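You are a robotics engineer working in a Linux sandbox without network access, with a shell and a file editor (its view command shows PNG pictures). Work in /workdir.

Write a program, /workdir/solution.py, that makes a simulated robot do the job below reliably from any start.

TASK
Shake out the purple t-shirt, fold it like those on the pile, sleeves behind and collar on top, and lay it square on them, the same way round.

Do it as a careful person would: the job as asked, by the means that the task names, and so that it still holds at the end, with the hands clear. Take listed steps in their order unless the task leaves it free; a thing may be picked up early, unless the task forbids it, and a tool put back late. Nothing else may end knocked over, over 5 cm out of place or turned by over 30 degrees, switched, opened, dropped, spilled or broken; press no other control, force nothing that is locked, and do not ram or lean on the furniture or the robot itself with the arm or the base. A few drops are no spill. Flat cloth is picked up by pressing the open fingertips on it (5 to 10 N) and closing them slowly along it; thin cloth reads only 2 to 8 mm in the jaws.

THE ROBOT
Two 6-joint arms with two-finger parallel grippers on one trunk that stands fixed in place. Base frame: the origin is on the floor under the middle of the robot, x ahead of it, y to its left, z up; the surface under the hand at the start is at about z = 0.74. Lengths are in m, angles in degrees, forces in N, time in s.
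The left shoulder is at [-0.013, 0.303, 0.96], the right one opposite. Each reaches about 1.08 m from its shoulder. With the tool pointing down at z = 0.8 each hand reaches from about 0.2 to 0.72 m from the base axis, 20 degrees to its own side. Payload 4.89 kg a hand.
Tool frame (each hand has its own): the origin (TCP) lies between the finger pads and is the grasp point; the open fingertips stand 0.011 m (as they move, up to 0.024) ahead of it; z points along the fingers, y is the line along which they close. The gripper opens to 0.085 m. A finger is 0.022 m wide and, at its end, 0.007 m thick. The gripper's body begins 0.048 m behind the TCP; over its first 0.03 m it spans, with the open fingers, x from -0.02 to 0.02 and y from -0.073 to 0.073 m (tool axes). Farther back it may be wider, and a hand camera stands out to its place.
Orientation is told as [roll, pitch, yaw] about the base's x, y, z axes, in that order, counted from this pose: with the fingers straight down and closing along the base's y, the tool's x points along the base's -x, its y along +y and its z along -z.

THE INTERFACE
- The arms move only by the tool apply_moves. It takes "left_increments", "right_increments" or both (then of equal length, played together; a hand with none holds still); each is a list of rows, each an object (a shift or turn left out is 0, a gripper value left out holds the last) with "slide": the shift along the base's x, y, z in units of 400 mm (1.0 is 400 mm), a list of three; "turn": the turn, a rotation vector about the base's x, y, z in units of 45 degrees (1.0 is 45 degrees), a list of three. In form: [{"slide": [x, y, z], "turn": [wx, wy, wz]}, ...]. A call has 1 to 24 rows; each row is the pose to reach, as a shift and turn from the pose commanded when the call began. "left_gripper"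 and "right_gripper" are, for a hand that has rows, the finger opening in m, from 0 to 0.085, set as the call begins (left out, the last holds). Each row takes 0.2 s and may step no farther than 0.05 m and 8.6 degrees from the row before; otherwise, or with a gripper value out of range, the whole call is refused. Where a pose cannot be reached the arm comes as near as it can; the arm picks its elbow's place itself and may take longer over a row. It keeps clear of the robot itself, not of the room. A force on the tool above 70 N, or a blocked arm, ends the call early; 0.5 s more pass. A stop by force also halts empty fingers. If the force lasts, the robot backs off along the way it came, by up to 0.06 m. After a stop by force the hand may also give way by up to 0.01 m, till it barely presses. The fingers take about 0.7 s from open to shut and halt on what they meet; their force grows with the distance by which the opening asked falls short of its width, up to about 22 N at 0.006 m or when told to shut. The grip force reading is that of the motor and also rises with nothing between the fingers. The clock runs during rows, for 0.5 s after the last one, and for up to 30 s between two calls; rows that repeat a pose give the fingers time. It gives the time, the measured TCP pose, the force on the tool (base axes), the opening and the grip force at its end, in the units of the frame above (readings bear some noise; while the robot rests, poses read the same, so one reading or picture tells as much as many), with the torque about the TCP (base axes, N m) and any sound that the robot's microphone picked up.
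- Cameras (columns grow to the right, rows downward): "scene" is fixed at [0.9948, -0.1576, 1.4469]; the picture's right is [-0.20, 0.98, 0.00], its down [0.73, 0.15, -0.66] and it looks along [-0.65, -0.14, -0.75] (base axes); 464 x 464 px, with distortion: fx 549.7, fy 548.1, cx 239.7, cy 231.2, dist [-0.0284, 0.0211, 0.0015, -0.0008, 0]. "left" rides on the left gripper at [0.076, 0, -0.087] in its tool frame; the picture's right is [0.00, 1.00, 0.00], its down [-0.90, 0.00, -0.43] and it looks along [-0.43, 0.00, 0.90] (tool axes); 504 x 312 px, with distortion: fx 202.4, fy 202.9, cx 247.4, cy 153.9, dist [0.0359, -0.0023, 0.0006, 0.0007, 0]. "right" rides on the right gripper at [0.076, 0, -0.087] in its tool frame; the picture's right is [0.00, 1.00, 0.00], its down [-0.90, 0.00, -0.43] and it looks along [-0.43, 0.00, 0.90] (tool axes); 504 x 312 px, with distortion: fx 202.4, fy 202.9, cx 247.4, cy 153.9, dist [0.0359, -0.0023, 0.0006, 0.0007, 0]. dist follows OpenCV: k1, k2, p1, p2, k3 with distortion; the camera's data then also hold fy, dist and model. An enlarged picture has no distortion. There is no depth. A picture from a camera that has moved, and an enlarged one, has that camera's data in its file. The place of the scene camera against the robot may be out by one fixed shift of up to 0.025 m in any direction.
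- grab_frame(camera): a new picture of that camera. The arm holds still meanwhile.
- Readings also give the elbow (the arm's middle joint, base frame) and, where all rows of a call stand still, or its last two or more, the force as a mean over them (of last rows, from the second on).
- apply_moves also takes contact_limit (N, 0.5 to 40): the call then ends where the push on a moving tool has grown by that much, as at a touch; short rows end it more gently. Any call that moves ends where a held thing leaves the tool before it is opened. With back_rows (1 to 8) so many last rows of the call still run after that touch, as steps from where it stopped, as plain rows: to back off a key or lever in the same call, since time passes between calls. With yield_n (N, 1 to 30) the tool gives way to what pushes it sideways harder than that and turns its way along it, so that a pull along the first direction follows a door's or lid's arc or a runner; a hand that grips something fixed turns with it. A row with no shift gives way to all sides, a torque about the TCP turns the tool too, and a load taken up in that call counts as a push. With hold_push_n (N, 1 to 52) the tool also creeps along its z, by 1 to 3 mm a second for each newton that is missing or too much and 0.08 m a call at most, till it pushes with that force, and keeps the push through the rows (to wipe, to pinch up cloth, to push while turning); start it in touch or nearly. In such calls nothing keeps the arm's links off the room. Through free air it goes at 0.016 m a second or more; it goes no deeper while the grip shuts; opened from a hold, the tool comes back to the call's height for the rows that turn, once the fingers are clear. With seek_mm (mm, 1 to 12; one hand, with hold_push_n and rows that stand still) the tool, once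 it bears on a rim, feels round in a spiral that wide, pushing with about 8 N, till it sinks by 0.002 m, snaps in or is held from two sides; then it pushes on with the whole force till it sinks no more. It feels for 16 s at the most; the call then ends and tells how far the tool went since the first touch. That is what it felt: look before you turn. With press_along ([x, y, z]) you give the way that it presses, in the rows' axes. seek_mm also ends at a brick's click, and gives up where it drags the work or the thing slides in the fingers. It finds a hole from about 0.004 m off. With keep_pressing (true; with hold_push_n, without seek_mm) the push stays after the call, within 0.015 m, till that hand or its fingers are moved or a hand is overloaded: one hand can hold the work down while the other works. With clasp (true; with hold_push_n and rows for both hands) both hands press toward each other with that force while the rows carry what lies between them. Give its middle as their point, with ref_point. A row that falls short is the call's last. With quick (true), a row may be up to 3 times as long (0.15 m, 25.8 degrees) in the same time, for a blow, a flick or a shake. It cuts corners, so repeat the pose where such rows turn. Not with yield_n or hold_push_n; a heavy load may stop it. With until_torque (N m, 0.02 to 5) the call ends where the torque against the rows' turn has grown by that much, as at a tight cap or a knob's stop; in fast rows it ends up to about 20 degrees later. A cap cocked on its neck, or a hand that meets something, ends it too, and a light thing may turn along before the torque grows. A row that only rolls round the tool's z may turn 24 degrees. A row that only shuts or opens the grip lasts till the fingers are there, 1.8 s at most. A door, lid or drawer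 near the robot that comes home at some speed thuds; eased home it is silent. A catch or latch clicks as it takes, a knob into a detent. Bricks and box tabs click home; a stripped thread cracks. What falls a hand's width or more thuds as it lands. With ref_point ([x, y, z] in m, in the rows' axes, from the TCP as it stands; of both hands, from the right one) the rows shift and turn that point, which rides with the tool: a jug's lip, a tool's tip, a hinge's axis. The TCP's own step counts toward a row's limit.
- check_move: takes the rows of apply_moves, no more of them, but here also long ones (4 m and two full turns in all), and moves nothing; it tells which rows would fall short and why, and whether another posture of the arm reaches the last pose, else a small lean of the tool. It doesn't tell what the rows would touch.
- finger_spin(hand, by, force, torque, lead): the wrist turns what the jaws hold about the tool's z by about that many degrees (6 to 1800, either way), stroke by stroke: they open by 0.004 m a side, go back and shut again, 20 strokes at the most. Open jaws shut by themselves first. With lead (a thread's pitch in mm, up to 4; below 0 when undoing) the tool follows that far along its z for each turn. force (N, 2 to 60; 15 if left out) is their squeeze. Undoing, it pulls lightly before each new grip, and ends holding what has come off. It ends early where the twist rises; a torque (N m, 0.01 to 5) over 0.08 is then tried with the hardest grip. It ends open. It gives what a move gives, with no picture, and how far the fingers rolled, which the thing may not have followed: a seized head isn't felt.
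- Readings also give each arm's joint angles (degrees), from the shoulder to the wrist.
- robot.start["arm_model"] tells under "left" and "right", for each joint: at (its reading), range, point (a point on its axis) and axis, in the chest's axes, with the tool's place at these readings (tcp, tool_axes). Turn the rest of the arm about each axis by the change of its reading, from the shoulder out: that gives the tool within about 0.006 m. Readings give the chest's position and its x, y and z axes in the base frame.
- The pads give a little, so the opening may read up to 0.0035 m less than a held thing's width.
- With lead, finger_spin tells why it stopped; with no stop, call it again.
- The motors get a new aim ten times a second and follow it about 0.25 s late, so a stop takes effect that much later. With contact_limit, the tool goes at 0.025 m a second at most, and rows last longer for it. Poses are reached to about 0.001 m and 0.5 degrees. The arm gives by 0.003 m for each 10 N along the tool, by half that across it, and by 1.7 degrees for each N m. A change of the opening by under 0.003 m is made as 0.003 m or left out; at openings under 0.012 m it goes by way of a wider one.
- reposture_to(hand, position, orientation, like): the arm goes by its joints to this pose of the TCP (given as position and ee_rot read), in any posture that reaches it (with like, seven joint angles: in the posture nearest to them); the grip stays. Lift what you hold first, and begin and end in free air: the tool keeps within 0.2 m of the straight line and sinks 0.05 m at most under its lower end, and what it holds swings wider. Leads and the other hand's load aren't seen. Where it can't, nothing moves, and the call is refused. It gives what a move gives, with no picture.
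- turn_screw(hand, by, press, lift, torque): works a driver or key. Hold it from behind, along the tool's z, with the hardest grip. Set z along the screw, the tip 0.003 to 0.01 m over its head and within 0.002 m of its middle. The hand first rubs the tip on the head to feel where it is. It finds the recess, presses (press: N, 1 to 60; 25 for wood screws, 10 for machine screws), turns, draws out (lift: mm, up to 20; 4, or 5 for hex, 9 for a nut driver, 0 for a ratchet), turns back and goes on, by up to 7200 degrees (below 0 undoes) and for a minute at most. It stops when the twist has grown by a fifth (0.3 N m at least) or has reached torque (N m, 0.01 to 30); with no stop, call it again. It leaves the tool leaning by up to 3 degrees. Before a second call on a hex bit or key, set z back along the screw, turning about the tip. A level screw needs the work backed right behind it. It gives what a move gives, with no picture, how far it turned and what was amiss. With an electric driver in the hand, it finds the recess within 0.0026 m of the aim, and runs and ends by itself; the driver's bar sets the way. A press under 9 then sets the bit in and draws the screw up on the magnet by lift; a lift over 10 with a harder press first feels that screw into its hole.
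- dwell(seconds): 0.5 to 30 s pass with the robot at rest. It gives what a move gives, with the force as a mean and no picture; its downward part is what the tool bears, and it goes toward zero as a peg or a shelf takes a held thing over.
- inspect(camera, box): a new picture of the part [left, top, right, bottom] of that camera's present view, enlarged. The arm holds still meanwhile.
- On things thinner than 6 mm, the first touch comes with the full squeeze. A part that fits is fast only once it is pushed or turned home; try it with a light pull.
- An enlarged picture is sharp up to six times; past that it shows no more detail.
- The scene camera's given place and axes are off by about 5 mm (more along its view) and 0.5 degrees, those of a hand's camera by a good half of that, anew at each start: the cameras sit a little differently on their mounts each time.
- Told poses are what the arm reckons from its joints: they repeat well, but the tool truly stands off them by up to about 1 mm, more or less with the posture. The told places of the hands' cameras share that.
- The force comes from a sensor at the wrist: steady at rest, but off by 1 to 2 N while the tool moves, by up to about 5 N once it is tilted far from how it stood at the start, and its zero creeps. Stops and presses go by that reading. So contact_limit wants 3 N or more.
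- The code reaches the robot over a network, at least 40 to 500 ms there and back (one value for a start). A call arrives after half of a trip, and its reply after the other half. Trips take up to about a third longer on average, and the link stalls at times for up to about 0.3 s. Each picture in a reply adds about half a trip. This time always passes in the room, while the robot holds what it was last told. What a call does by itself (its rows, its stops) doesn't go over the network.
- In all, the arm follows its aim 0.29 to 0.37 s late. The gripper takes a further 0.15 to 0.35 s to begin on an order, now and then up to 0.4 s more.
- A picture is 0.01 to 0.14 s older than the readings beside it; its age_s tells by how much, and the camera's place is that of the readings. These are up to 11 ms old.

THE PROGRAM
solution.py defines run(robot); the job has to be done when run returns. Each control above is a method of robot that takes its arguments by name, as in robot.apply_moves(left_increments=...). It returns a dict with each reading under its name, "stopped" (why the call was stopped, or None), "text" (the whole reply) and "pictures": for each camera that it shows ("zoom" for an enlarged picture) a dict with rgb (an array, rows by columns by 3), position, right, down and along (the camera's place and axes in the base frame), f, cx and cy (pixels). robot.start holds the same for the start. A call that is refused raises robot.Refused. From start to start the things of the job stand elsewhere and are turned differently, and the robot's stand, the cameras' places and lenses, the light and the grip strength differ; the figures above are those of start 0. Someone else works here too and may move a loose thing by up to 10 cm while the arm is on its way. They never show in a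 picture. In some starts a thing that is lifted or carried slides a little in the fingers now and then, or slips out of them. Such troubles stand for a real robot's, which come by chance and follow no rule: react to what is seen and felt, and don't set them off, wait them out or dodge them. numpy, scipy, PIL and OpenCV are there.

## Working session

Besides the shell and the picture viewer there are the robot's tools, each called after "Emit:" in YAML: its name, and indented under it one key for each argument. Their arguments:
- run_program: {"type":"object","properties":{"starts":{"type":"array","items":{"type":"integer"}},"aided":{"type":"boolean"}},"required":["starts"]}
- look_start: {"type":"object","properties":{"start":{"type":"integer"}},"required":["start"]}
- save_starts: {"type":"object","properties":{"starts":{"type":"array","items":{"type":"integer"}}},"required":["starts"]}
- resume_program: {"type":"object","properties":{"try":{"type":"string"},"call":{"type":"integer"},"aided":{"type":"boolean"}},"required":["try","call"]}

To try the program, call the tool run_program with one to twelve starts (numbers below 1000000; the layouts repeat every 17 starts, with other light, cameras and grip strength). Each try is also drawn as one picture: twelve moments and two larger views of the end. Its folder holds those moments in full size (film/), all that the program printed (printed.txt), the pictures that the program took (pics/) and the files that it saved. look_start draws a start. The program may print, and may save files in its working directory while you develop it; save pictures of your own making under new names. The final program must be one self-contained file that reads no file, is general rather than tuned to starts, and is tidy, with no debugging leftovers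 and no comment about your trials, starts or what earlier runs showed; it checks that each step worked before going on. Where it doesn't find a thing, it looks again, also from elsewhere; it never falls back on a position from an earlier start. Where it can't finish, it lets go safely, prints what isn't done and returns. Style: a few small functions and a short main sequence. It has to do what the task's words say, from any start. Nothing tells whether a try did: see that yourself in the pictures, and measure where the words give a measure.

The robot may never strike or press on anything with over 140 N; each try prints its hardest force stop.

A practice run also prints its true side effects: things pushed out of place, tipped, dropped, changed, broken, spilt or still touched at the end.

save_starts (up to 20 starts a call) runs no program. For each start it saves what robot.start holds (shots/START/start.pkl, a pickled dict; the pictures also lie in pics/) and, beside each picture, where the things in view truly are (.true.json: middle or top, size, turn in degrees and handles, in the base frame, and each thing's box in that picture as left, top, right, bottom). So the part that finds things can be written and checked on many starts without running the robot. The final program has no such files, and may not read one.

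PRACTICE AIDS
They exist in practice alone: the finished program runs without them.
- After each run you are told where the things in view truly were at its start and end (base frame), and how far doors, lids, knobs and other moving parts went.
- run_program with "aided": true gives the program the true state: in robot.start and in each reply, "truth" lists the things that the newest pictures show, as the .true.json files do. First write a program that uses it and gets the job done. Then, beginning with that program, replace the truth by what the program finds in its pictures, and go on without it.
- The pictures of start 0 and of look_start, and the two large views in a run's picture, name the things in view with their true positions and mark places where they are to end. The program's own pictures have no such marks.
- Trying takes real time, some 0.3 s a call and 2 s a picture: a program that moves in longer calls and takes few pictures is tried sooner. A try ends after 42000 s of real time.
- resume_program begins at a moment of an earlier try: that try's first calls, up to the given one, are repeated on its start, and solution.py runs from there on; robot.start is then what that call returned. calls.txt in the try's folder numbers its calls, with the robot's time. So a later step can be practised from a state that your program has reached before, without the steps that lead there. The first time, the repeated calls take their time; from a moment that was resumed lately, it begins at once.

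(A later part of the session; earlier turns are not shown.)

```bash
cd /workdir; ls; ls dev runs; wc -l dev/*.py; cat dev/c1_arms.py
```

```text
dev
pics
runs
shots
solution.py
start0
v
dev:
b.py
c1_arms.py
c2_see.py
c3_spread.py
c4_fold.py
col.py
e1.py
e2.py
e3.py
e4.py
e5.py
e6.py
e7.py
fitc.py
fitc2.py
fitc3.py
fitc4.py
geo.py
heaps.py
hook.py
lay.py
lib0.py
lib1.py
lib2.py
mk.py
mk5.py
mock0.py
mock1.py
mock2.py
mocks.sh
ov.py
ov2.py
seq.py
t_hem.py
t_survey.py
t_tub.py
tile.py
tops.py
vs.py
x1.py

runs:
002_start1
003_start1
004_start1
004_start15
004_start5
005_start1
007_start1
007_start103
007_start120
007_start137
007_start154
007_start171
007_start18
007_start188
007_start35
007_start52
007_start69
007_start86
009_start1
009_start103
009_start120
009_start18
009_start23
009_start35
009_start40
009_start52
009_start57
009_start6
009_start69
009_start86
010_start1
010_start18
010_start23
010_start40
010_start57
010_start6
011_start0
011_start10
011_start11
011_start12
011_start13
011_start2
011_start3
011_start4
011_start5
011_start7
011_start8
011_start9
012_start1
012_start14
012_start15
012_start16
012_start21
012_start22
012_start24
012_start27
012_start29
012_start6
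013_start1
013_start6
014_start0
014_start1
014_start10
014_start13
014_start16
014_start2
014_start3
014_start4
014_start5
014_start6
014_start7
014_start8
015_start2
017_start17
017_start18
017_start19
017_start20
017_start21
017_start22
017_start23
017_start24
017_start25
017_start26
017_start28
017_start29
     4 dev/b.py
   340 dev/c1_arms.py
   186 dev/c2_see.py
   241 dev/c3_spread.py
   156 dev/c4_fold.py
    11 dev/col.py
    12 dev/e1.py
    28 dev/e2.py
    26 dev/e3.py
    56 dev/e4.py
   128 dev/e5.py
    27 dev/e6.py
    13 dev/e7.py
    33 dev/fitc.py
    48 dev/fitc2.py
    19 dev/fitc3.py
    18 dev/fitc4.py
    27 dev/geo.py
    16 dev/heaps.py
    78 dev/hook.py
    16 dev/lay.py
    65 dev/lib0.py
    54 dev/lib1.py
   164 dev/lib2.py
     6 dev/mk.py
     8 dev/mk5.py
    30 dev/mock0.py
    52 dev/mock1.py
    59 dev/mock2.py
    11 dev/ov.py
    12 dev/ov2.py
    22 dev/seq.py
    17 dev/t_hem.py
    22 dev/t_survey.py
    15 dev/t_tub.py
    13 dev/tile.py
     9 dev/tops.py
     9 dev/vs.py
    15 dev/x1.py
  2066 total
"""Shakes out the purple t-shirt, folds it like those on the pile and lays it on them.

Points are (x, y) in the base frame and heights count from the table top. A hand's pose is
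[x, y, height, lean x, lean y, yaw] of its fingertips; the lean is the way its top is tipped.
"""
import itertools
import re
from types import SimpleNamespace

import cv2
import numpy as np
from scipy import ndimage, optimize
from scipy.spatial.transform import Rotation

TABLE = 0.74
TIP = 0.023
TRAVEL_HEIGHT = 0.16
SIDE = {"left": 1, "right": -1}
BASE = {hand: np.array([0.06, 0.42 * side, 0.96 - TABLE]) for hand, side in SIDE.items()}
PARK = {hand: np.array([0.44, 0.44 * side, 0.30, 0, 0, 0]) for hand, side in SIDE.items()}
DOWN = np.diag([-1.0, 1.0, -1.0])
CELL = 0.002
GRID = np.stack(np.meshgrid(np.arange(0, 1.4, CELL), np.arange(-1.1, 1.0, CELL), indexing="ij"), -1)

PILE_HEIGHT = 0.042
HALF_WIDTH, LENGTH = 0.161, 0.446


class Unfinished(Exception):
    """The job cannot go on."""


class Spoiled(Unfinished):
    """The shirt has to be shaken out anew."""


# ---------------------------------------------------------------- plane geometry

def norm(v):
    return np.linalg.norm(v, axis=-1)


def unit(v):
    return v / (norm(v)[..., None] + 1e-12)


def angle(v):
    return np.degrees(np.arctan2(v[..., 1], v[..., 0]))


def heading(degrees):
    return np.stack([np.cos(np.radians(degrees)), np.sin(np.radians(degrees))], -1)


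def left_of(v):
    return np.stack([-v[..., 1], v[..., 0]], -1)


def wrap(degrees, period=360):
    return (degrees + period / 2) % period - period / 2


def above(value, limit):
    return np.maximum(value - limit, 0)


def at(image, points):
    """Values of an image over GRID at these points."""
    index = np.rint((points[..., :2] - GRID[0, 0]) / CELL).astype(int)
    return image[index[..., 0].clip(0, image.shape[0] - 1), index[..., 1].clip(0, image.shape[1] - 1)]


def mirrored(points):
    return np.vstack([points, np.multiply(points, [-1, 1])])


class Frame:
    """Axes on the table: y runs along a direction, x to the left of it."""

    def __init__(self, origin, degrees):
        self.origin, self.angle = np.asarray(origin, float), float(degrees)
        self.y = heading(self.angle)
        self.x = left_of(self.y)

    def world(self, points):
        return self.origin + np.asarray(points) @ [self.x, self.y]

    def local(self, points):
        return (points - self.origin) @ np.transpose([self.x, self.y])


# ---------------------------------------------------------------- a model of the arms

BALLS = np.array([35, 50, 50, 55, 40, 60, 60, 50, 50, 60, 60, 60, 60, 60, 90, 90, 68, 68, 68, 85, 85]) / 1000
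OWN_ARM_GAP = np.array([0.15, 0.17, 0.18, 0.19, 0.15, 0.19, 0.15])
HULL = np.array([[a * x, b * y, z] for a in (1, -1) for b in (1, -1)
                 for x, y, z in ((0.012, 0.035, -0.035), (0.02, 0.06, -0.07), (0.04, 0.04, -0.12))]
                + [[0.10, y, z] for y in (0.025, -0.025) for z in (-0.095, -0.13)])
LEANS = np.array([p for p in itertools.product(np.arange(-66, 67, 6.0), repeat=2) if np.hypot(*p) <= 70])


def tool_axes(poses):
    poses = np.atleast_2d(poses)
    lean = Rotation.from_rotvec(np.c_[-poses[:, 4], poses[:, 3], np.zeros(len(poses))], degrees=True)
    return (lean * Rotation.from_euler("z", poses[:, 5:], degrees=True)).as_matrix() @ DOWN


def arm_at(hand, poses):
    """Centres of the BALLS that cover the arm, how far it is stretched, and its last joint's angle."""
    poses, side, base = np.atleast_2d(poses), SIDE[hand], BASE[hand]
    axes, tip = tool_axes(poses), poses[:, :3]
    x, z = axes[:, :, 0], axes[:, :, 2]
    wrist3 = tip - (TIP + 0.242) * z
    swing = angle(wrist3 - base) + side * np.degrees(np.arcsin(np.minimum(0.134 / norm((wrist3 - base)[:, :2]), 1)))
    across = np.c_[-left_of(heading(swing)), np.zeros(len(poses))]
    link = unit(np.cross(across, z))
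    wrist2 = wrist3 - 0.1 * link
    wrist1 = wrist2 - 0.134 * side * across
    span, ahead = norm(wrist1 - base), unit(wrist1 - base)
    foot = np.clip((0.425 ** 2 - 0.392 ** 2 + span ** 2) / (2 * span), 0, 0.425)[:, None]
    elbow = base + foot * ahead + np.sqrt(0.425 ** 2 - foot ** 2) * np.cross(across, ahead)
    balls = [tip - k * z for k in (0.04, 0.09, 0.145, 0.205)] + [tip - 0.11 * z + 0.076 * x, wrist3, wrist2]
    balls += [wrist3 - 0.035 * z, wrist2 - 0.035 * link, (wrist1 + wrist2) / 2]
    balls += [wrist1 + k * (elbow - wrist1) for k in np.linspace(0, 1, 5)]
    balls += [elbow + k * (base - elbow) + 0.138 * side * across for k in np.linspace(0, 1, 5)] + [base + 0 * tip]
    roll = np.degrees(np.arctan2((np.cross(x, link) * z).sum(1), -(x * link).sum(1)))
    rough = swing - poses[:, 5]
    return np.stack(balls, 1), span, rough + wrap(roll - rough)


def distances(a, b):
    return np.sqrt(above((a ** 2).sum(-1)[..., None] + (b ** 2).sum(-1)[..., None, :] - 2 * a @ b.swapaxes(-1, -2), 0))


def trouble(hand, poses, relief, other=None):
    """By how much each pose is out of reach or too near the room, the robot or the other arm's balls."""
    balls, span, roll = arm_at(hand, poses)
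    hull = poses[:, None, :3] + np.einsum("nij,kj->nki", tool_axes(poses), HULL)
    total = 2 * above(span, 0.80) + above(abs(roll), 166) / 500
    total += above(at(relief, hull) + 0.012, hull[..., 2]).max(1)
    total += above(at(relief, balls[:, 5:11]) + 0.08, balls[:, 5:11, 2]).max(1)
    total += above(OWN_ARM_GAP, distances(balls[:, :7], balls[:, 16:]).min(2)).max(1)
    total += above(0.15, norm(balls[:, :11, :2])).max(1)
    if other is not None:
        total += above(0.02 + BALLS[:, None] + BALLS, distances(balls, other)).max((1, 2))
    return total


def within_reach(hand, poses):
    poses = np.array(poses, float)
    poses[:, :2] -= 1.2 * above(arm_at(hand, poses)[1], 0.807)[:, None] * unit(poses[:, :2] - BASE[hand][:2])
    return poses


def lean_path(hand, closing, way, relief, other=None):
    """Poses along a way of [x, y, height, wished lean, turn]: the smoothest leans that keep out of trouble."""
    best = None
    swing = angle(way[0, :2] - BASE[hand][:2])
    for yaw in swing + wrap(closing + np.array([-90, 90]) - swing):
        leans = LEANS @ [heading(yaw), heading(yaw + 90)]
        poses = np.repeat(way[:, None], len(leans), 1)
        poses[..., 3:5], poses[..., 5] = leans, poses[..., 5] + yaw
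        bad = np.array([trouble(hand, p, relief, None if other is None else other[i]) for i, p in enumerate(poses)])
        cost = 6000 * bad + norm(leans - way[:, None, 3:5]) ** 2 / 60
        total, links = np.where(LEANS[:, 1] == 0, cost[0], np.inf), []
        for row in cost[1:]:
            step = total[:, None] + distances(leans, leans) ** 2 / 60
            links.append(step.argmin(0))
            total = step.min(0) + row
        chosen = [total.argmin()]
        for link in links[::-1]:
            chosen.insert(0, link[chosen[0]])
        index = np.arange(len(way)), chosen
        if best is None or total.min() + 0.02 * abs(yaw - swing) < best.cost:
            best = SimpleNamespace(cost=total.min() + 0.02 * abs(yaw - swing), poses=poses[index], trouble=bad[index].max())
    return best


def plan_paths(closings, ways, relief):
    """Paths for one hand or both, each planned in turn round the other."""
    paths = {}
    parked = [arm_at(hand, [PARK[hand]] * len(*ways.values()))[0] for hand in SIDE if hand not in ways]
    for hand in list(ways) * (2 * len(ways) - 1):
        others = parked + [arm_at(h, path.poses)[0] for h, path in paths.items() if h != hand]
        paths[hand] = lean_path(hand, closings[hand], np.array(ways[hand], float), relief, *others)
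    return paths


def waypoint(point, height, lean=(0, 0), turn=0):
    return [*point, height, *lean, turn]


def plan_pinch(hand, spot, inward, bite, relief):
    """The line along which to close the fingers at a spot: inward over the cloth's edge if the arm allows it."""
    turns = np.array([0, 20, -20, 40, -40, 65, -65, 90])
    leans = np.arange(-66, 67, 6.0)
    costs = []
    for closing in angle(inward) + turns:
        yaw = wrap(closing - 90 - angle(spot - BASE[hand][:2]), 180) + angle(spot - BASE[hand][:2])
        poses = np.array([waypoint(spot, 0, lean * heading(y), y) for y in (yaw, yaw - 180, yaw + 180) for lean in leans])
        costs.append((6000 * trouble(hand, poses, relief) + norm(poses[:, 3:5]) ** 2 / 200).min())
    closing = angle(inward) + turns[np.argmin(costs + abs(turns) / 4)]
    shift = heading(closing) * (heading(closing) @ inward) * bite / 2
    return SimpleNamespace(closing=closing, spot=spot, shift=shift, held=spot + shift, cost=min(costs + abs(turns) / 4))


def plan_carry(spots, routes, relief, bite=0.04):
    """The best way to pinch at spots [(point, inward)] and follow one of routes(hands, held points), or None."""
    best = None
    for hands in itertools.permutations(SIDE, len(spots)):
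        pinches = {hand: plan_pinch(hand, *spot, bite, relief) for hand, spot in zip(hands, spots)}
        if max(pinch.cost for pinch in pinches.values()) > 120:
            continue
        for extra, ways, *note in routes(hands, np.array([pinch.held for pinch in pinches.values()])):
            if best and extra > best.cost:
                break
            ways = {hand: [waypoint(pinches[hand].spot, 0)] + list(way) for hand, way in zip(hands, ways)}
            paths = plan_paths({hand: pinch.closing for hand, pinch in pinches.items()}, ways, relief)
            cost = extra + sum(paths[hand].cost + pinches[hand].cost for hand in hands)
            if max(path.trouble for path in paths.values()) < 0.015 and (best is None or cost < best.cost):
                best = SimpleNamespace(cost=cost, pinches=pinches, bite=bite, note=note,
                                       paths={hand: path.poses for hand, path in paths.items()})
    return best


# ---------------------------------------------------------------- moving the arms

class Arms:
    def __init__(self, robot):
        self.robot, self.reading = robot, robot.start
        self.yaw = {hand: robot.start[hand + "_ee_rot"][2] for hand in SIDE}

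    def pose(self, hand):
        axes = Rotation.from_euler("xyz", self.reading[hand + "_ee_rot"], degrees=True).as_matrix() @ DOWN
        tip = self.reading[hand + "_position"] + TIP * axes[:, 2] - [0, 0, TABLE]
        lean = -unit(axes[:2, 2]) * np.degrees(np.arccos(np.clip(-axes[2, 2], -1, 1)))
        yaw = angle((tool_axes(np.r_[tip, lean, 0])[0] @ DOWN).T @ axes[:, 1]) - 90
        return np.r_[tip, lean, self.yaw[hand] + wrap(yaw - self.yaw[hand])]

    def holding(self, hands):
        return all(0.0008 < self.reading[hand + "_gripper_width"] < 0.028 for hand in hands)

    def play(self, rows, opening=None, **options):
        """One call with rows of poses, the first being the present one; gives the number of rows that ran."""
        for hand, poses in rows.items():
            axes = tool_axes(poses)
            tcp = poses[:, :3] - TIP * axes[:, :, 2]
            turns = Rotation.from_matrix(axes @ axes[0].T).as_rotvec(degrees=True) / 45
            options[hand + "_increments"] = [{"slide": slide.tolist(), "turn": turn.tolist()}
                                             for slide, turn in zip((tcp[1:] - tcp[0]) / 0.4, turns[1:])]
            if opening is not None:
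                options[hand + "_gripper"] = opening
        self.reading = self.robot.apply_moves(**options)
        short = re.search(r"(?:as the arm can:|stopped in) row (\d+)", self.reading["text"])
        done = min(int(short[1]), len(poses) - 1) if short else len(poses) - 1
        self.yaw.update({hand: poses[done, 5] for hand, poses in rows.items()})
        return done

    def go(self, paths, step=0.045, wait=0, settle=1, **options):
        """Moves the hands together through their paths' poses; tells whether nothing stopped them."""
        goals = np.array([within_reach(hand, path) for hand, path in paths.items()]).swapaxes(0, 1)
        goals, turn = list(goals) + [goals[-1]] * settle, 20 if options.get("quick") else 7
        for _ in range(8):
            rows, reached = [np.array([self.pose(hand) for hand in paths])] * (1 + wait), []
            for goal in goals:
                change = goal - rows[-1]
                count = np.ceil(max(norm(change[:, :3]).max() / step, norm(change[:, 3:]).max() / turn, 1))
                rows += list(np.linspace(rows[-1], goal, int(count) + 1)[1:])
                reached.append(len(rows) - 1)
            done = self.play(dict(zip(paths, np.swapaxes(rows[:25], 0, 1))), **options)
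            skipped = done < len(rows[1:25])
            goals, wait = [goal for goal, row in zip(goals, reached) if row > done][skipped and done not in reached:], 0
            if self.reading["stopped"] or not goals:
                break
        return not self.reading["stopped"]

    def miss(self, goals):
        return max(norm(self.pose(hand)[:3] - goal[:3]) for hand, goal in goals.items())

    def travel(self, goals, opening=None):
        """Takes empty hands to their goals, clear of the table; a hand without a goal parks."""
        def raised(pose):
            return np.r_[pose[:2], max(pose[2], TRAVEL_HEIGHT), pose[3:]]

        for attempt in range(3):
            parking = {hand: PARK[hand] for hand in SIDE if hand not in goals or attempt == 2}
            parking = {hand: goal for hand, goal in parking.items() if self.miss({hand: goal}) > 0.03}
            for group in filter(None, (parking, goals)):
                paths = {hand: [raised(self.pose(hand)), raised(goal), goal] for hand, goal in group.items()}
                self.go(paths, step=0.11, settle=2, quick=True, opening=opening)
            if self.miss({**PARK, **goals}) < 0.03 and (not goals or self.miss(goals) < 0.008):
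                return True
        return False

    def press(self, poses, opening, thickness, force):
        """Sets the open fingertips down on cloth that lies up to this high."""
        def over(pose, height):
            return pose + [0, 0, height + 0.011 * np.sin(np.radians(norm(pose[3:5]))), 0, 0, 0]

        if not self.travel({hand: over(pose, thickness + 0.07) for hand, pose in poses.items()}, opening):
            return False
        if not self.go({hand: [over(pose, thickness + 0.006)] for hand, pose in poses.items()}, step=0.035, settle=0):
            return False
        return self.go({hand: [self.pose(hand)] for hand in poses}, settle=2 + int(min(thickness, 0.02) / 0.006),
                       hold_push_n=force, press_along=[0, 0, -1])

    def pinch(self, plan, thickness, force):
        if not self.press({hand: path[0] for hand, path in plan.paths.items()}, plan.bite, thickness, force):
            return False
        paths = {hand: self.pose(hand) + np.outer([0.5, 1], np.r_[pinch.shift, 0, 0, 0, 0])
                 for hand, pinch in plan.pinches.items()}
        self.go(paths, opening=0, hold_push_n=force, press_along=[0, 0, -1])
        return self.holding(paths)

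    def release(self, plan, stroke):
        """Opens the fingers and rises, first stroking the pinched fold flat along their closing line."""
        paths = {}
        for hand, path in plan.paths.items():
            along = heading(plan.pinches[hand].closing + path[-1, 5] - path[0, 5])
            paths[hand] = self.pose(hand) + [np.r_[stroke * along, rise, 0, 0, 0] for rise in (0.006, 0.08)]
        self.go(paths, step=0.03, wait=2, settle=0, opening=0.03)

    def carry(self, plan, thickness=0.0, force=7, stroke=0.0, shake_at=None):
        """Pinches, follows the plan and lets go; tells whether the cloth was held all the way."""
        def follow(index, **options):
            return self.go({hand: path[index] for hand, path in plan.paths.items()}, **options)

        if plan is None:
            return False
        held = self.pinch(plan, thickness, force)
        if held and shake_at:
            held = (follow(slice(1, shake_at + 1), settle=0)
                    and follow(shake_at + np.array([1, 1, 0, 0, 1, 1, 0, 0]), step=0.14, settle=0, quick=True)
                    and follow(slice(shake_at + 2, None)))
        elif held:
            held = follow(slice(1, None), step=0.035)
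        if not held and max(self.pose(hand)[2] for hand in plan.paths) > 0.17:
            follow(slice(-2, None))
        self.release(plan, stroke * held)
        return held
```

```bash
cd /workdir; cat dev/c2_see.py
```

```text
# ---------------------------------------------------------------- seeing

def overhead(picture, height):
    """A picture redrawn over GRID as if all in it lay at this height, with the table's colour made white."""
    ray = np.dstack([GRID, np.full(GRID.shape[:2], TABLE + height)]) - picture["position"]
    depth = np.maximum(ray @ picture["along"], 1e-3)
    x, y = np.clip(ray @ picture["right"] / depth, -2, 2), np.clip(ray @ picture["down"] / depth, -2, 2)
    k1, k2, p1, p2, k3 = picture.get("dist", np.zeros(5))
    r2 = x * x + y * y
    radial = 1 + r2 * (k1 + r2 * (k2 + r2 * k3))
    column = picture["f"] * (x * radial + 2 * p1 * x * y + p2 * (r2 + 2 * x * x)) + picture["cx"]
    row = picture.get("fy", picture["f"]) * (y * radial + p1 * (r2 + 2 * y * y) + 2 * p2 * x * y) + picture["cy"]
    rgb = np.asarray(picture["rgb"], np.float32)
    inside = (r2 < 4) & (column > 1) & (row > 1) & (column < rgb.shape[1] - 2) & (row < rgb.shape[0] - 2)
    seen = inside & ((y < 0.13) | (abs(x) < 0.30) & (y < 0.62))
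    light = rgb[rgb.sum(2) >= np.percentile(rgb.sum(2), 75)]
    rgb = cv2.remap(rgb / np.median(light, 0), column.astype(np.float32), row.astype(np.float32), cv2.INTER_LINEAR)
    red, green, blue = cv2.GaussianBlur(rgb * inside[..., None], (0, 0), 0.8).transpose(2, 0, 1)
    total = red + green + blue + 0.2
    return SimpleNamespace(
        seen=seen, light=np.log(total),
        purple=((blue - green) / total > 0.075) & (blue > red),
        pink=((red - green) / total > 0.075) & (blue > green) & (red > blue),
        orange=((red - blue) / total > 0.13) & (green > blue))


def largest(mask):
    labels, _ = ndimage.label(mask)
    return labels == 1 + np.argmax(np.bincount(labels.ravel(), minlength=2)[1:])


def grown(mask, reach):
    return cv2.distanceTransform(np.uint8(~mask), cv2.DIST_L2, 5) * CELL <= reach


def garment(view, colour):
    """The largest patch of a colour together with its orange print, or None."""
    core = largest(~grown(~grown(colour, 0.003), 0.005))
    core = grown(core, 0.003)
    if core.sum() * CELL ** 2 < 0.005:
        return None
    hull = cv2.fillConvexPoly(np.zeros(core.shape, np.uint8), cv2.convexHull(cv2.findNonZero(np.uint8(core))), 1) > 0
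    emblem = view.orange & grown(hull, 0.006)
    mask = core | grown(emblem, 0.012) & ~grown(~grown(core | emblem, 0.012), 0.012)
    mask = ndimage.binary_fill_holes(largest(mask))
    edge = max(cv2.findContours(np.uint8(mask), cv2.RETR_EXTERNAL, cv2.CHAIN_APPROX_NONE)[0], key=len)
    corners = cv2.approxPolyDP(edge, 2.5, True)[:, 0]
    outside, inside = (cv2.distanceTransform(np.uint8(m), cv2.DIST_L2, 5) for m in (~mask, mask))
    return SimpleNamespace(
        view=view, mask=mask, points=GRID[mask], emblem=GRID[emblem & mask], area=mask.sum() * CELL ** 2,
        outline=GRID[edge[:, 0, 1], edge[:, 0, 0]], corners=GRID[corners[:, 1], corners[:, 0]],
        gap=CELL * np.where(mask, 0.5 - inside, outside - 0.5), whole=view.seen[grown(mask, 0.008)].all())


def photograph(arms, centre, facing=None, height=0.48):
    """A picture of the table round a point, from the hand that is nearest to it."""
    hand = min(SIDE, key=lambda h: norm(centre - BASE[h][:2]))
    out = unit(centre - BASE[hand][:2])
    ahead = out if facing is None else facing
    poses = np.array([waypoint(centre - 0.05 * ahead - back * out, height, 5 * ahead - 100 * back * out,
                               angle(out) + wrap(angle(ahead) - angle(out))) for back in np.arange(0, 0.4, 0.01)])
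    arms.travel({hand: poses[np.argmin(trouble(hand, poses, np.zeros((1, 1))))]}, opening=0.085)
    return arms.robot.grab_frame(camera=hand)["pictures"][hand]


def find(arms, colour, centre, level, height=0.48):
    """The garment of this colour, seen whole. Looks again from elsewhere where it is cut off or missing."""
    places = [centre + offset for offset in ([0, 0.3], [0, -0.3], [0.2, 0], [-0.2, 0])]
    cloth, facing = None, None
    for attempt in range(7):
        view = overhead(photograph(arms, centre, facing, height), level)
        cloth = garment(view, getattr(view, colour) & view.seen)
        if cloth and (cloth.whole or attempt >= 2):
            return cloth
        if cloth:
            centre, size, turn = cv2.minAreaRect(np.float32(cloth.outline))
            centre, height = np.array(centre), height + 0.04
            out = angle(centre - min(BASE.values(), key=lambda base: norm(centre - base[:2]))[:2])
            facing = heading(out + wrap(turn + 90 * (size[0] > size[1]) - out, 180))
        elif places:
            centre = places.pop(0)
    raise Unfinished(f"the {colour} shirt was not found")


def rectangle(cloth):
    """The frame at the middle of a folded shirt, y toward its collar (away from its print), and its size."""
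    def bounds(degrees):
        return np.percentile(Frame([0, 0], degrees).local(cloth.points[::3]), [1.5, 98.5], axis=0)

    turn = min(np.arange(0, 90, 1.0), key=lambda degrees: np.ptp(bounds(degrees), axis=0).prod())
    centre = Frame([0, 0], turn).world(bounds(turn).mean(0))
    if len(cloth.emblem) > 100:
        away = angle(centre - cloth.emblem.mean(0))
        turn = away + wrap(turn - away, 90)
    return Frame(centre, turn), np.ptp(bounds(turn), axis=0) / 0.97


# ---------------------------------------------------------------- the table and what stands on it

def table_edge(view, centre):
    """The table's frame: origin on its front edge, y inward. The edge is the strongest step down in brightness."""
    clear = view.seen & ~grown(view.purple | view.pink, 0.015)
    inward = angle(centre) + np.arange(-70, 70, 1.0)
    depths, along = np.arange(0.04, 0.5, 0.004), np.arange(-0.28, 0.281, 0.01)
    ahead = heading(inward)[:, None, None]
    lines = centre - depths[:, None, None] * ahead + along[:, None] * left_of(ahead)
    near, far = lines - 0.006 * ahead, lines + 0.006 * ahead
    step = np.clip(at(view.light, far) - at(view.light, near), -0.4, 0.4) * at(clear, near) * at(clear, far)
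    i, j = np.unravel_index(step.mean(2).argmax(), step.shape[:2])
    return Frame(centre - depths[j] * heading(inward[i]), inward[i])


def wall_depth(view, frame):
    """How far in the table meets the wall: a dark seam along it."""
    depths, along = np.arange(0.45, 0.9, 0.004), np.arange(-0.35, 0.351, 0.01)
    lines = frame.world(np.stack(np.broadcast_arrays(along, depths[:, None]), -1))
    sides = [lines - 0.02 * frame.y, lines + 0.02 * frame.y]
    dip = np.minimum(*[at(view.light, side) for side in sides]) - at(view.light, lines)
    return depths[(np.clip(dip, -0.05, 0.05) * at(view.seen, sides[0]) * at(view.seen, sides[1])).sum(1).argmax()]


def find_tub(picture, where):
    """The cells under the washing tub, found by its thin bright rim."""
    view = overhead(picture, 0.083)
    light = cv2.GaussianBlur(view.light, (0, 0), 1.0)
    ridge = np.max([light - np.maximum(np.roll(light, step, (0, 1)), np.roll(light, np.negative(step), (0, 1)))
                    for step in ((5, 0), (0, 5), (4, 4), (4, -4))], axis=0)
    ridge = np.float32(np.clip(ridge, 0, 0.06) * (where & ~grown(~view.seen, 0.015)))[::2, ::2]
    patch = np.stack(np.meshgrid(*[np.arange(-46, 47) * 2 * CELL] * 2, indexing="ij"), -1)

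    def beyond_rim(frame, points):
        corner = abs(frame.local(points)) - [0.098, 0.093]
        return norm(above(corner, 0)) + np.minimum(corner.max(-1), 0) - 0.032

    best = (0.018, None)
    for degrees in range(0, 180, 3):
        rim = np.float32(abs(beyond_rim(Frame([0, 0], degrees), patch)) < 0.003)
        score = cv2.filter2D(ridge, -1, rim / rim.sum(), borderType=cv2.BORDER_CONSTANT)
        if score.max() > best[0]:
            best = score.max(), Frame(GRID[::2, ::2][np.unravel_index(score.argmax(), score.shape)], degrees)
    return best[0], beyond_rim(best[1], GRID) < 0.008 if best[1] else np.zeros(GRID.shape[:2], bool)


class Table:
    """relief: the height of what stands at each cell; crowding: how far a cell lies outside the free top."""

    def __init__(self, arms):
        views = [overhead(picture, 0.03) for picture in arms.robot.start["pictures"].values()]
        near = (norm(GRID) > 0.35) & (norm(GRID) < 1.1)
        heap = max((largest(view.purple & near) for view in views), key=np.sum)
        shirt = find(arms, "purple", GRID[heap].mean(0) if heap.any() else np.array([0.65, 0]), 0.01)
        self.shirt_at = shirt.points.mean(0)
        self.frame = table_edge(shirt.view, self.shirt_at)
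        self.read([photograph(arms, self.frame.world([across, 0.28]), self.frame.y) for across in (0.22, 0, -0.22)])
        self.find_pile(arms)

    def read(self, pictures):
        views = [overhead(picture, 0) for picture in pictures]
        across, depth = self.frame.local(GRID).transpose(2, 0, 1)
        wall = np.median([wall_depth(view, self.frame) for view in views])
        self.top = (depth > 0) & (depth < wall) & (abs(across) < 0.65)
        seen = np.any([view.seen for view in views], axis=0)
        shirt = grown(np.any([largest(view.purple) for view in views], axis=0), 0.02)
        pink = np.any([view.pink & view.seen for view in views], axis=0) & self.top & (depth > 0.02) & ~shirt
        pile = largest(~grown(~pink, 0.014))
        self.pile_at = GRID[pile].mean(0) if pile.any() else self.frame.origin
        self.fixed = np.where(depth > 0, 0.0, np.where(GRID[..., 0] < 0.2, 0.06, -0.3))
        self.fixed[self.top & (~seen & (depth > 0.2) | grown(pink & ~grown(pile, 0.08), 0.015))] = 0.06
        plain = self.top & (depth > 0.03) & ~grown(pink, 0.025) & ~shirt
        self.fixed[max((find_tub(picture, plain) for picture in pictures), key=lambda tub: tub[0])[1]] = 0.09
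        self.fixed[(depth > wall - 0.02) | (across > 0.58) & (depth > -0.1)] = 1.0
        self.top &= (abs(across) < 0.45) & (depth > 0.025)

    def find_pile(self, arms):
        self.set_pile(find(arms, "pink", self.pile_at, PILE_HEIGHT - 0.012, height=0.36))

    def set_pile(self, cloth):
        self.pile, self.pile_size = rectangle(cloth)
        self.pile_at = self.pile.origin
        under = (abs(self.pile.local(GRID)) < self.pile_size / 2 + 0.006).all(-1)
        self.relief = np.where(under, PILE_HEIGHT, self.fixed)
        free = self.top & ~grown(self.relief > 0, 0.025) & ~grown(self.relief > 0.05, 0.035) & ~grown(self.relief > 0.5, 0.07)
        self.crowding = cv2.distanceTransform(np.uint8(~free), cv2.DIST_L2, 5) * CELL
        self.spots = GRID[::8, ::8][self.crowding[::8, ::8] < 0.02]
```

```bash
cd /workdir; cat dev/c3_spread.py
```

```text
# ---------------------------------------------------------------- the shape of a t-shirt
# In a shirt's frame the origin is the middle of the hem and y points to the collar.

def polyline(*corners, spacing=0.015):
    return np.vstack([np.linspace(a, b, max(2, int(norm(np.subtract(b, a)) / spacing))) for a, b in zip(corners, corners[1:])])


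HEM = polyline((-0.14, 0), (0.14, 0))
HEM_END = np.vstack([HEM, mirrored(polyline((HALF_WIDTH, 0.02), (HALF_WIDTH, 0.11)))])
FLANK = polyline((HALF_WIDTH, 0.02), (HALF_WIDTH, 0.22))
SHOULDERS = mirrored(polyline((0, 0.43), (0.03, 0.435), (0.052, 0.445), (0.075, 0.433), (0.125, 0.406), spacing=0.008))


def gaps(cloth, frame, shape):
    """How far each point of a shape lies outside the cloth."""
    return ndimage.map_coordinates(cloth.gap, ((frame.world(shape) - GRID[0, 0]) / CELL).T, order=1, mode="nearest")


def fit(cloth, frame, shape):
    """The frame near this one in which the shape lies best on the cloth's outline."""
    def moved(change):
        return Frame(frame.origin + change[:2], frame.angle + 300 * change[2])

    best = optimize.least_squares(lambda change: np.r_[gaps(cloth, moved(change), shape), 0.15 * change],
                                  np.zeros(3), loss="soft_l1", f_scale=0.003, x_scale=0.01)
    return moved(best.x)


def find_hem(cloth):
    """The frame of the likeliest hem, a straight edge of the shirt's width between square corners, and its misfit."""
    def misfit(frame):
        hollow = above(gaps(cloth, frame, HEM_END * [0.8, 0.8] + [0, 0.03]), 0)
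        x, y = frame.local(cloth.outline).T
        stray = above(abs(x[y < 0.1]).max(initial=0), 0.19) + above(-y.min(), 0.03)
        return np.minimum(abs(gaps(cloth, frame, HEM_END)), 0.03).mean() + hollow.mean() + 0.2 * stray

    guesses = [Frame((a + b) / 2, angle(b - a) + 90) for a, b in itertools.permutations(cloth.corners, 2)
               if 0.22 < norm(b - a) < 0.36]
    frames = [fit(cloth, frame, HEM_END) for frame in sorted(guesses, key=misfit)[:5]]
    return min(((frame, misfit(frame)) for frame in frames), key=lambda found: found[1], default=(None, 1))


def flat_frame(cloth, hem):
    """The shirt's frame if it lies flat and open, with both sleeves out; else None. The hem may be turned a little."""
    x, y = hem.local(cloth.outline).T
    short = LENGTH - y[abs(x) < 0.08].max()
    body = np.vstack([mirrored(FLANK[:-3]), HEM, SHOULDERS - [0, short]])
    frame = fit(cloth, hem, body)
    misfit = abs(gaps(cloth, frame, body))
    sleeves = min(x[y > 0.2].max(initial=0), -x[y > 0.2].min(initial=0))
    return frame if abs(short) < 0.045 and misfit.mean() < 0.006 and np.percentile(misfit, 95) < 0.018 and sleeves > 0.175 else None


def tip_spot(cloth, tip, depth=0.016):
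    """Where to pinch a tip of the outline, and the direction into the cloth."""
    inward = unit(cloth.points[norm(cloth.points - tip) < 0.05].mean(0) - tip)
    return tip + depth * inward, inward


def hem_corner(cloth, frame, side):
    points = frame.local(cloth.outline)
    points = points[points[:, 1] < 0.12]
    return points[np.argmax(points @ [side, -1])]


# ---------------------------------------------------------------- shaking out

def strain(hand, points, height):
    """A rough cost of having this hand at these points."""
    away, other = norm(points - BASE[hand][:2]), norm(points - BASE[hand][:2] * [1, -1])
    reach = np.hypot(away, height - BASE[hand][2])
    return 100 * above(reach, 0.85) + 3000 * above(reach, 1.05) + 500 * above(0.33, away) + 500 * above(0.47, other)


def line_turn(left, right):
    """How far the line from the right hand to the left one is turned from the arms' most open stance."""
    middle = (left + right) / 2
    return wrap(angle(left - right) - angle(unit(BASE["left"][:2] - middle) - unit(BASE["right"][:2] - middle)))


def pair_strain(left, right, height=0):
    crossing = abs(line_turn(left, right))
    return strain("left", left, height) + strain("right", right, height) + 0.1 * above(crossing, 45) + 3 * above(crossing, 85)


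def either_way(first, second):
    return np.minimum(pair_strain(first, second), pair_strain(second, first))


def placements(table, footprint, cost):
    """For each direction, the frame on the free top that costs least: [(cost, frame)], best first."""
    found = []
    for degrees in np.arange(0, 360, 10) + table.frame.angle:
        frame = Frame([0, 0], degrees)

        def where(point):
            return table.spots + frame.world(point)

        crowding = at(table.crowding, table.spots[:, None] + frame.world(footprint))
        costs = 1500 * crowding.max(1) + 3000 * crowding.mean(1) + cost(where, degrees)
        costs += 30 * norm(where(footprint.mean(0)) - table.frame.world([-0.04, 0.26]))
        found.append((costs.min(), Frame(table.spots[costs.argmin()], degrees)))
    return sorted(found, key=lambda option: option[0])


def lay_ways(held, frame, offsets, drop, turn=0):
    """Ways that lift the held points till the cloth hangs free, shake it, and lay it down along the frame's y."""
    top, start = drop + 0.03, frame.world([0, 1.08 * drop])
    middle = held.mean(0)
    ways = []
    for point, offset in zip(held, offsets):
        arm = angle(point - middle)
        radius = np.linspace(0.95 * norm(point - middle), 0.92 * abs(offset), 4)
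        way = [waypoint(middle + radius[0] * heading(arm), 0.13)]
        way += [waypoint(middle + k / 3 * (start - middle) + radius[k] * heading(arm + k / 3 * turn),
                         top * share, turn=k / 3 * turn) for k, share in ((1, 0.7), (2, 0.95), (3, 1))]
        way += [waypoint(way[-1][:2], top + 0.09, turn=turn)]
        way += [waypoint(frame.world([taut * offset, short * drop]), 0.012 + high * drop, turn=turn)
                for short, high, taut in ((1.08, 1.03, 0.94), (0.82, 0.64, 0.97), (0.49, 0.26, 0.98), (0.2, 0.06, 1), (0, 0, 1))]
        ways.append(way)
    return ways


def draw_out(arms, table, cloth):
    """Lifts the shirt by a tip and lays it down in a line, so that its farthest corner shows at the other end."""
    def routes(hands, held):
        def cost(where, _):
            near, far = where([0, 0]), where([0, 0.48])
            inland = table.frame.local(where([0, 0.3]))[:, 1]
            return strain(hands[0], near, 0) + strain(hands[0], where([0, 0.54]), 0.6) + either_way(near, far) + 2000 * above(0.19, inland)

        for extra, frame in placements(table, mirrored(polyline((0.03, -0.02), (0.11, 0.25), (0.08, 0.48), spacing=0.06)), cost)[:3]:
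            yield extra, lay_ways(held, frame, [0], 0.5), frame

    tips = cloth.outline[::4]
    slimness = np.array([-np.sum(norm(cloth.points[::4] - tip) < 0.06) / 700 for tip in tips])
    score = slimness + 1.5 * norm(tips - cloth.points.mean(0)) - 5 * at(table.crowding, tips) + 0.01 * RANDOM.normal(size=len(tips))
    for _ in range(4):
        tip = tips[score.argmax()]
        plan = plan_carry([tip_spot(cloth, tip)], routes, table.relief)
        if plan:
            return lay(arms, table, plan, 0.5, thickness=0.012)
        score[norm(tips - tip) < 0.06] = -np.inf


def plan_two_handed(table, spots, drop, footprint, half=None, sides=(1, -1), extra_cost=None, sequel=None, bite=0.04):
    """Lays the cloth from two spots; side +1 puts the first spot on the left of the frame's y."""
    def routes(hands, held):
        reach = half(held) if half else 0.49 * norm(held[0] - held[1])
        first = SIDE[hands[0]]
        options = []
        for side in sides:
            x = side * first * reach

            def cost(where, degrees):
                total = pair_strain(where([x, 0]), where([-x, 0]))
                total += pair_strain(where([x, 1.08 * drop]), where([-x, 1.08 * drop]), drop + 0.1)
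                return total + (extra_cost(where, degrees) if extra_cost else 0)

            options += [(extra + (sequel(frame) if sequel else 0), frame, side)
                        for extra, frame in placements(table, footprint(reach), cost)[:6 if sequel else 3]]
        for extra, frame, side in sorted(options, key=lambda option: option[0])[:3]:
            offsets = [side * reach, -side * reach]
            turn = line_turn(*frame.world([[offsets[0], 0], [offsets[1], 0]])[::first]) - line_turn(*held[::first])
            turn += wrap(angle(side * frame.x) - angle(held[0] - held[1]) - turn)
            yield extra, lay_ways(held, frame, offsets, drop, turn), frame

    return plan_carry(spots, routes, table.relief, bite)


def lay(arms, table, plan, drop, thickness, stroke=0.0):
    """Carries out a lay; gives the frame along which the cloth was laid, or None."""
    if plan and arms.carry(plan, thickness, stroke=stroke, shake_at=4):
        table.shirt_at = plan.note[0].world([0, drop / 2])
        return plan.note[0]


def lay_by_tips(arms, table, cloth, laid):
    """Hangs the shirt from the tip that hung lowest and the one farthest from it."""
    def footprint(half):
        return mirrored(polyline((0, -0.02), (half + 0.02, -0.02), (half * 0.8, 0.33), (0, 0.36), spacing=0.07))

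    first = cloth.corners[np.argmax(laid.local(cloth.corners)[:, 1])]
    second = cloth.corners[np.argmax(norm(cloth.corners - first))]
    if norm(second - first) > 0.3:
        spots = [tip_spot(cloth, first), tip_spot(cloth, second)]
        return lay(arms, table, plan_two_handed(table, spots, 0.34, footprint), 0.3, thickness=0.008, stroke=-0.03)


def lay_by_hem(arms, table, cloth, hem, face_up):
    """Hangs the shirt from the corners of its hem and lays it on its face where both hands can fold it."""
    def half(held):
        return HALF_WIDTH - 0.002 - np.mean(abs(hem.local(held)[:, 0] - corners[:, 0]))

    def footprint(_):
        return mirrored(polyline((0, -0.025), (0.175, -0.025), (0.175, 0.2), (0.225, 0.32), (0.07, 0.425), (0, 0.425), spacing=0.06))

    def folding(where, degrees):
        halving = np.min([sum(pair_strain(where([x, y]), where([-x, y])) for y in (0, 0.39)) for x in (0.07, -0.07)], 0)
        sides = sum(np.minimum(either_way(where([0.15 * side, 0]), where([0.21 * side, 0.32])), 30) for side in (1, -1))
        return halving + sides + V["turn_cost"] * above(abs(wrap(degrees + 180 - table.pile.angle)), 25)

    def sequel(laid):
        frame = Frame(laid.world([0, -0.015]), laid.angle)
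        halving = plan_half_fold(table, frame, [[0.066, 0.42], [-0.066, 0.42]])
        sides = [plan_side_fold(table, frame, side, [[0.149, 0.012], [0.205, 0.32]]) for side in (1, -1)]
        return (0.3 * halving.cost if halving else 400) + sum(min(0.3 * plan.cost, 100) if plan else 100 for plan in sides)

    corners = np.array([hem_corner(cloth, hem, side) for side in (1, -1)])
    inward = unit(np.array(V["hem_in"], float))
    spots = [(hem.world(corner + np.multiply(V["hem_inset"], [-side, 1])), hem.world(inward * [-side, 1]) - hem.origin)
             for corner, side in zip(corners, (1, -1))]
    plan = plan_two_handed(table, spots, 0.44, footprint, half, [-1 if face_up else 1], folding, sequel, V["hem_bite"])
    return lay(arms, table, plan, 0.42, thickness=0.004, stroke=V["hem_stroke"] * (1 if face_up and not inward[0] else -1))


def shake_out(arms, table):
    """Lays the shirt down again and again till it lies flat on its face; gives what is seen then, and its frame."""
    laid, history = None, []
    for _ in range(16):
        cloth = find(arms, "purple", table.shirt_at, 0.006)
        table.shirt_at = cloth.points.mean(0)
        hem, misfit = find_hem(cloth)
        flat = flat_frame(cloth, hem) if misfit < 0.009 else None
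        face_up = len(cloth.emblem) * CELL ** 2 > 0.0025
        if flat and not face_up and history[-1:] == ["hem"]:
            return cloth, flat
        tangled = history[-1:] == ["tips"] and cloth.area < 0.055 or history[-3:] == ["tips"] * 3
        if misfit < 0.009 and (flat or history[-2:] != ["hem"] * 2) and history[-4:] != ["hem"] * 4:
            step, laid = "hem", lay_by_hem(arms, table, cloth, hem, face_up)
        elif laid and not tangled:
            step, laid = "tips", lay_by_tips(arms, table, cloth, laid)
        else:
            step, laid = "draw", draw_out(arms, table, cloth)
        history.append(step)
    raise Unfinished("the shirt could not be spread flat")


RANDOM = np.random.default_rng(0)
```

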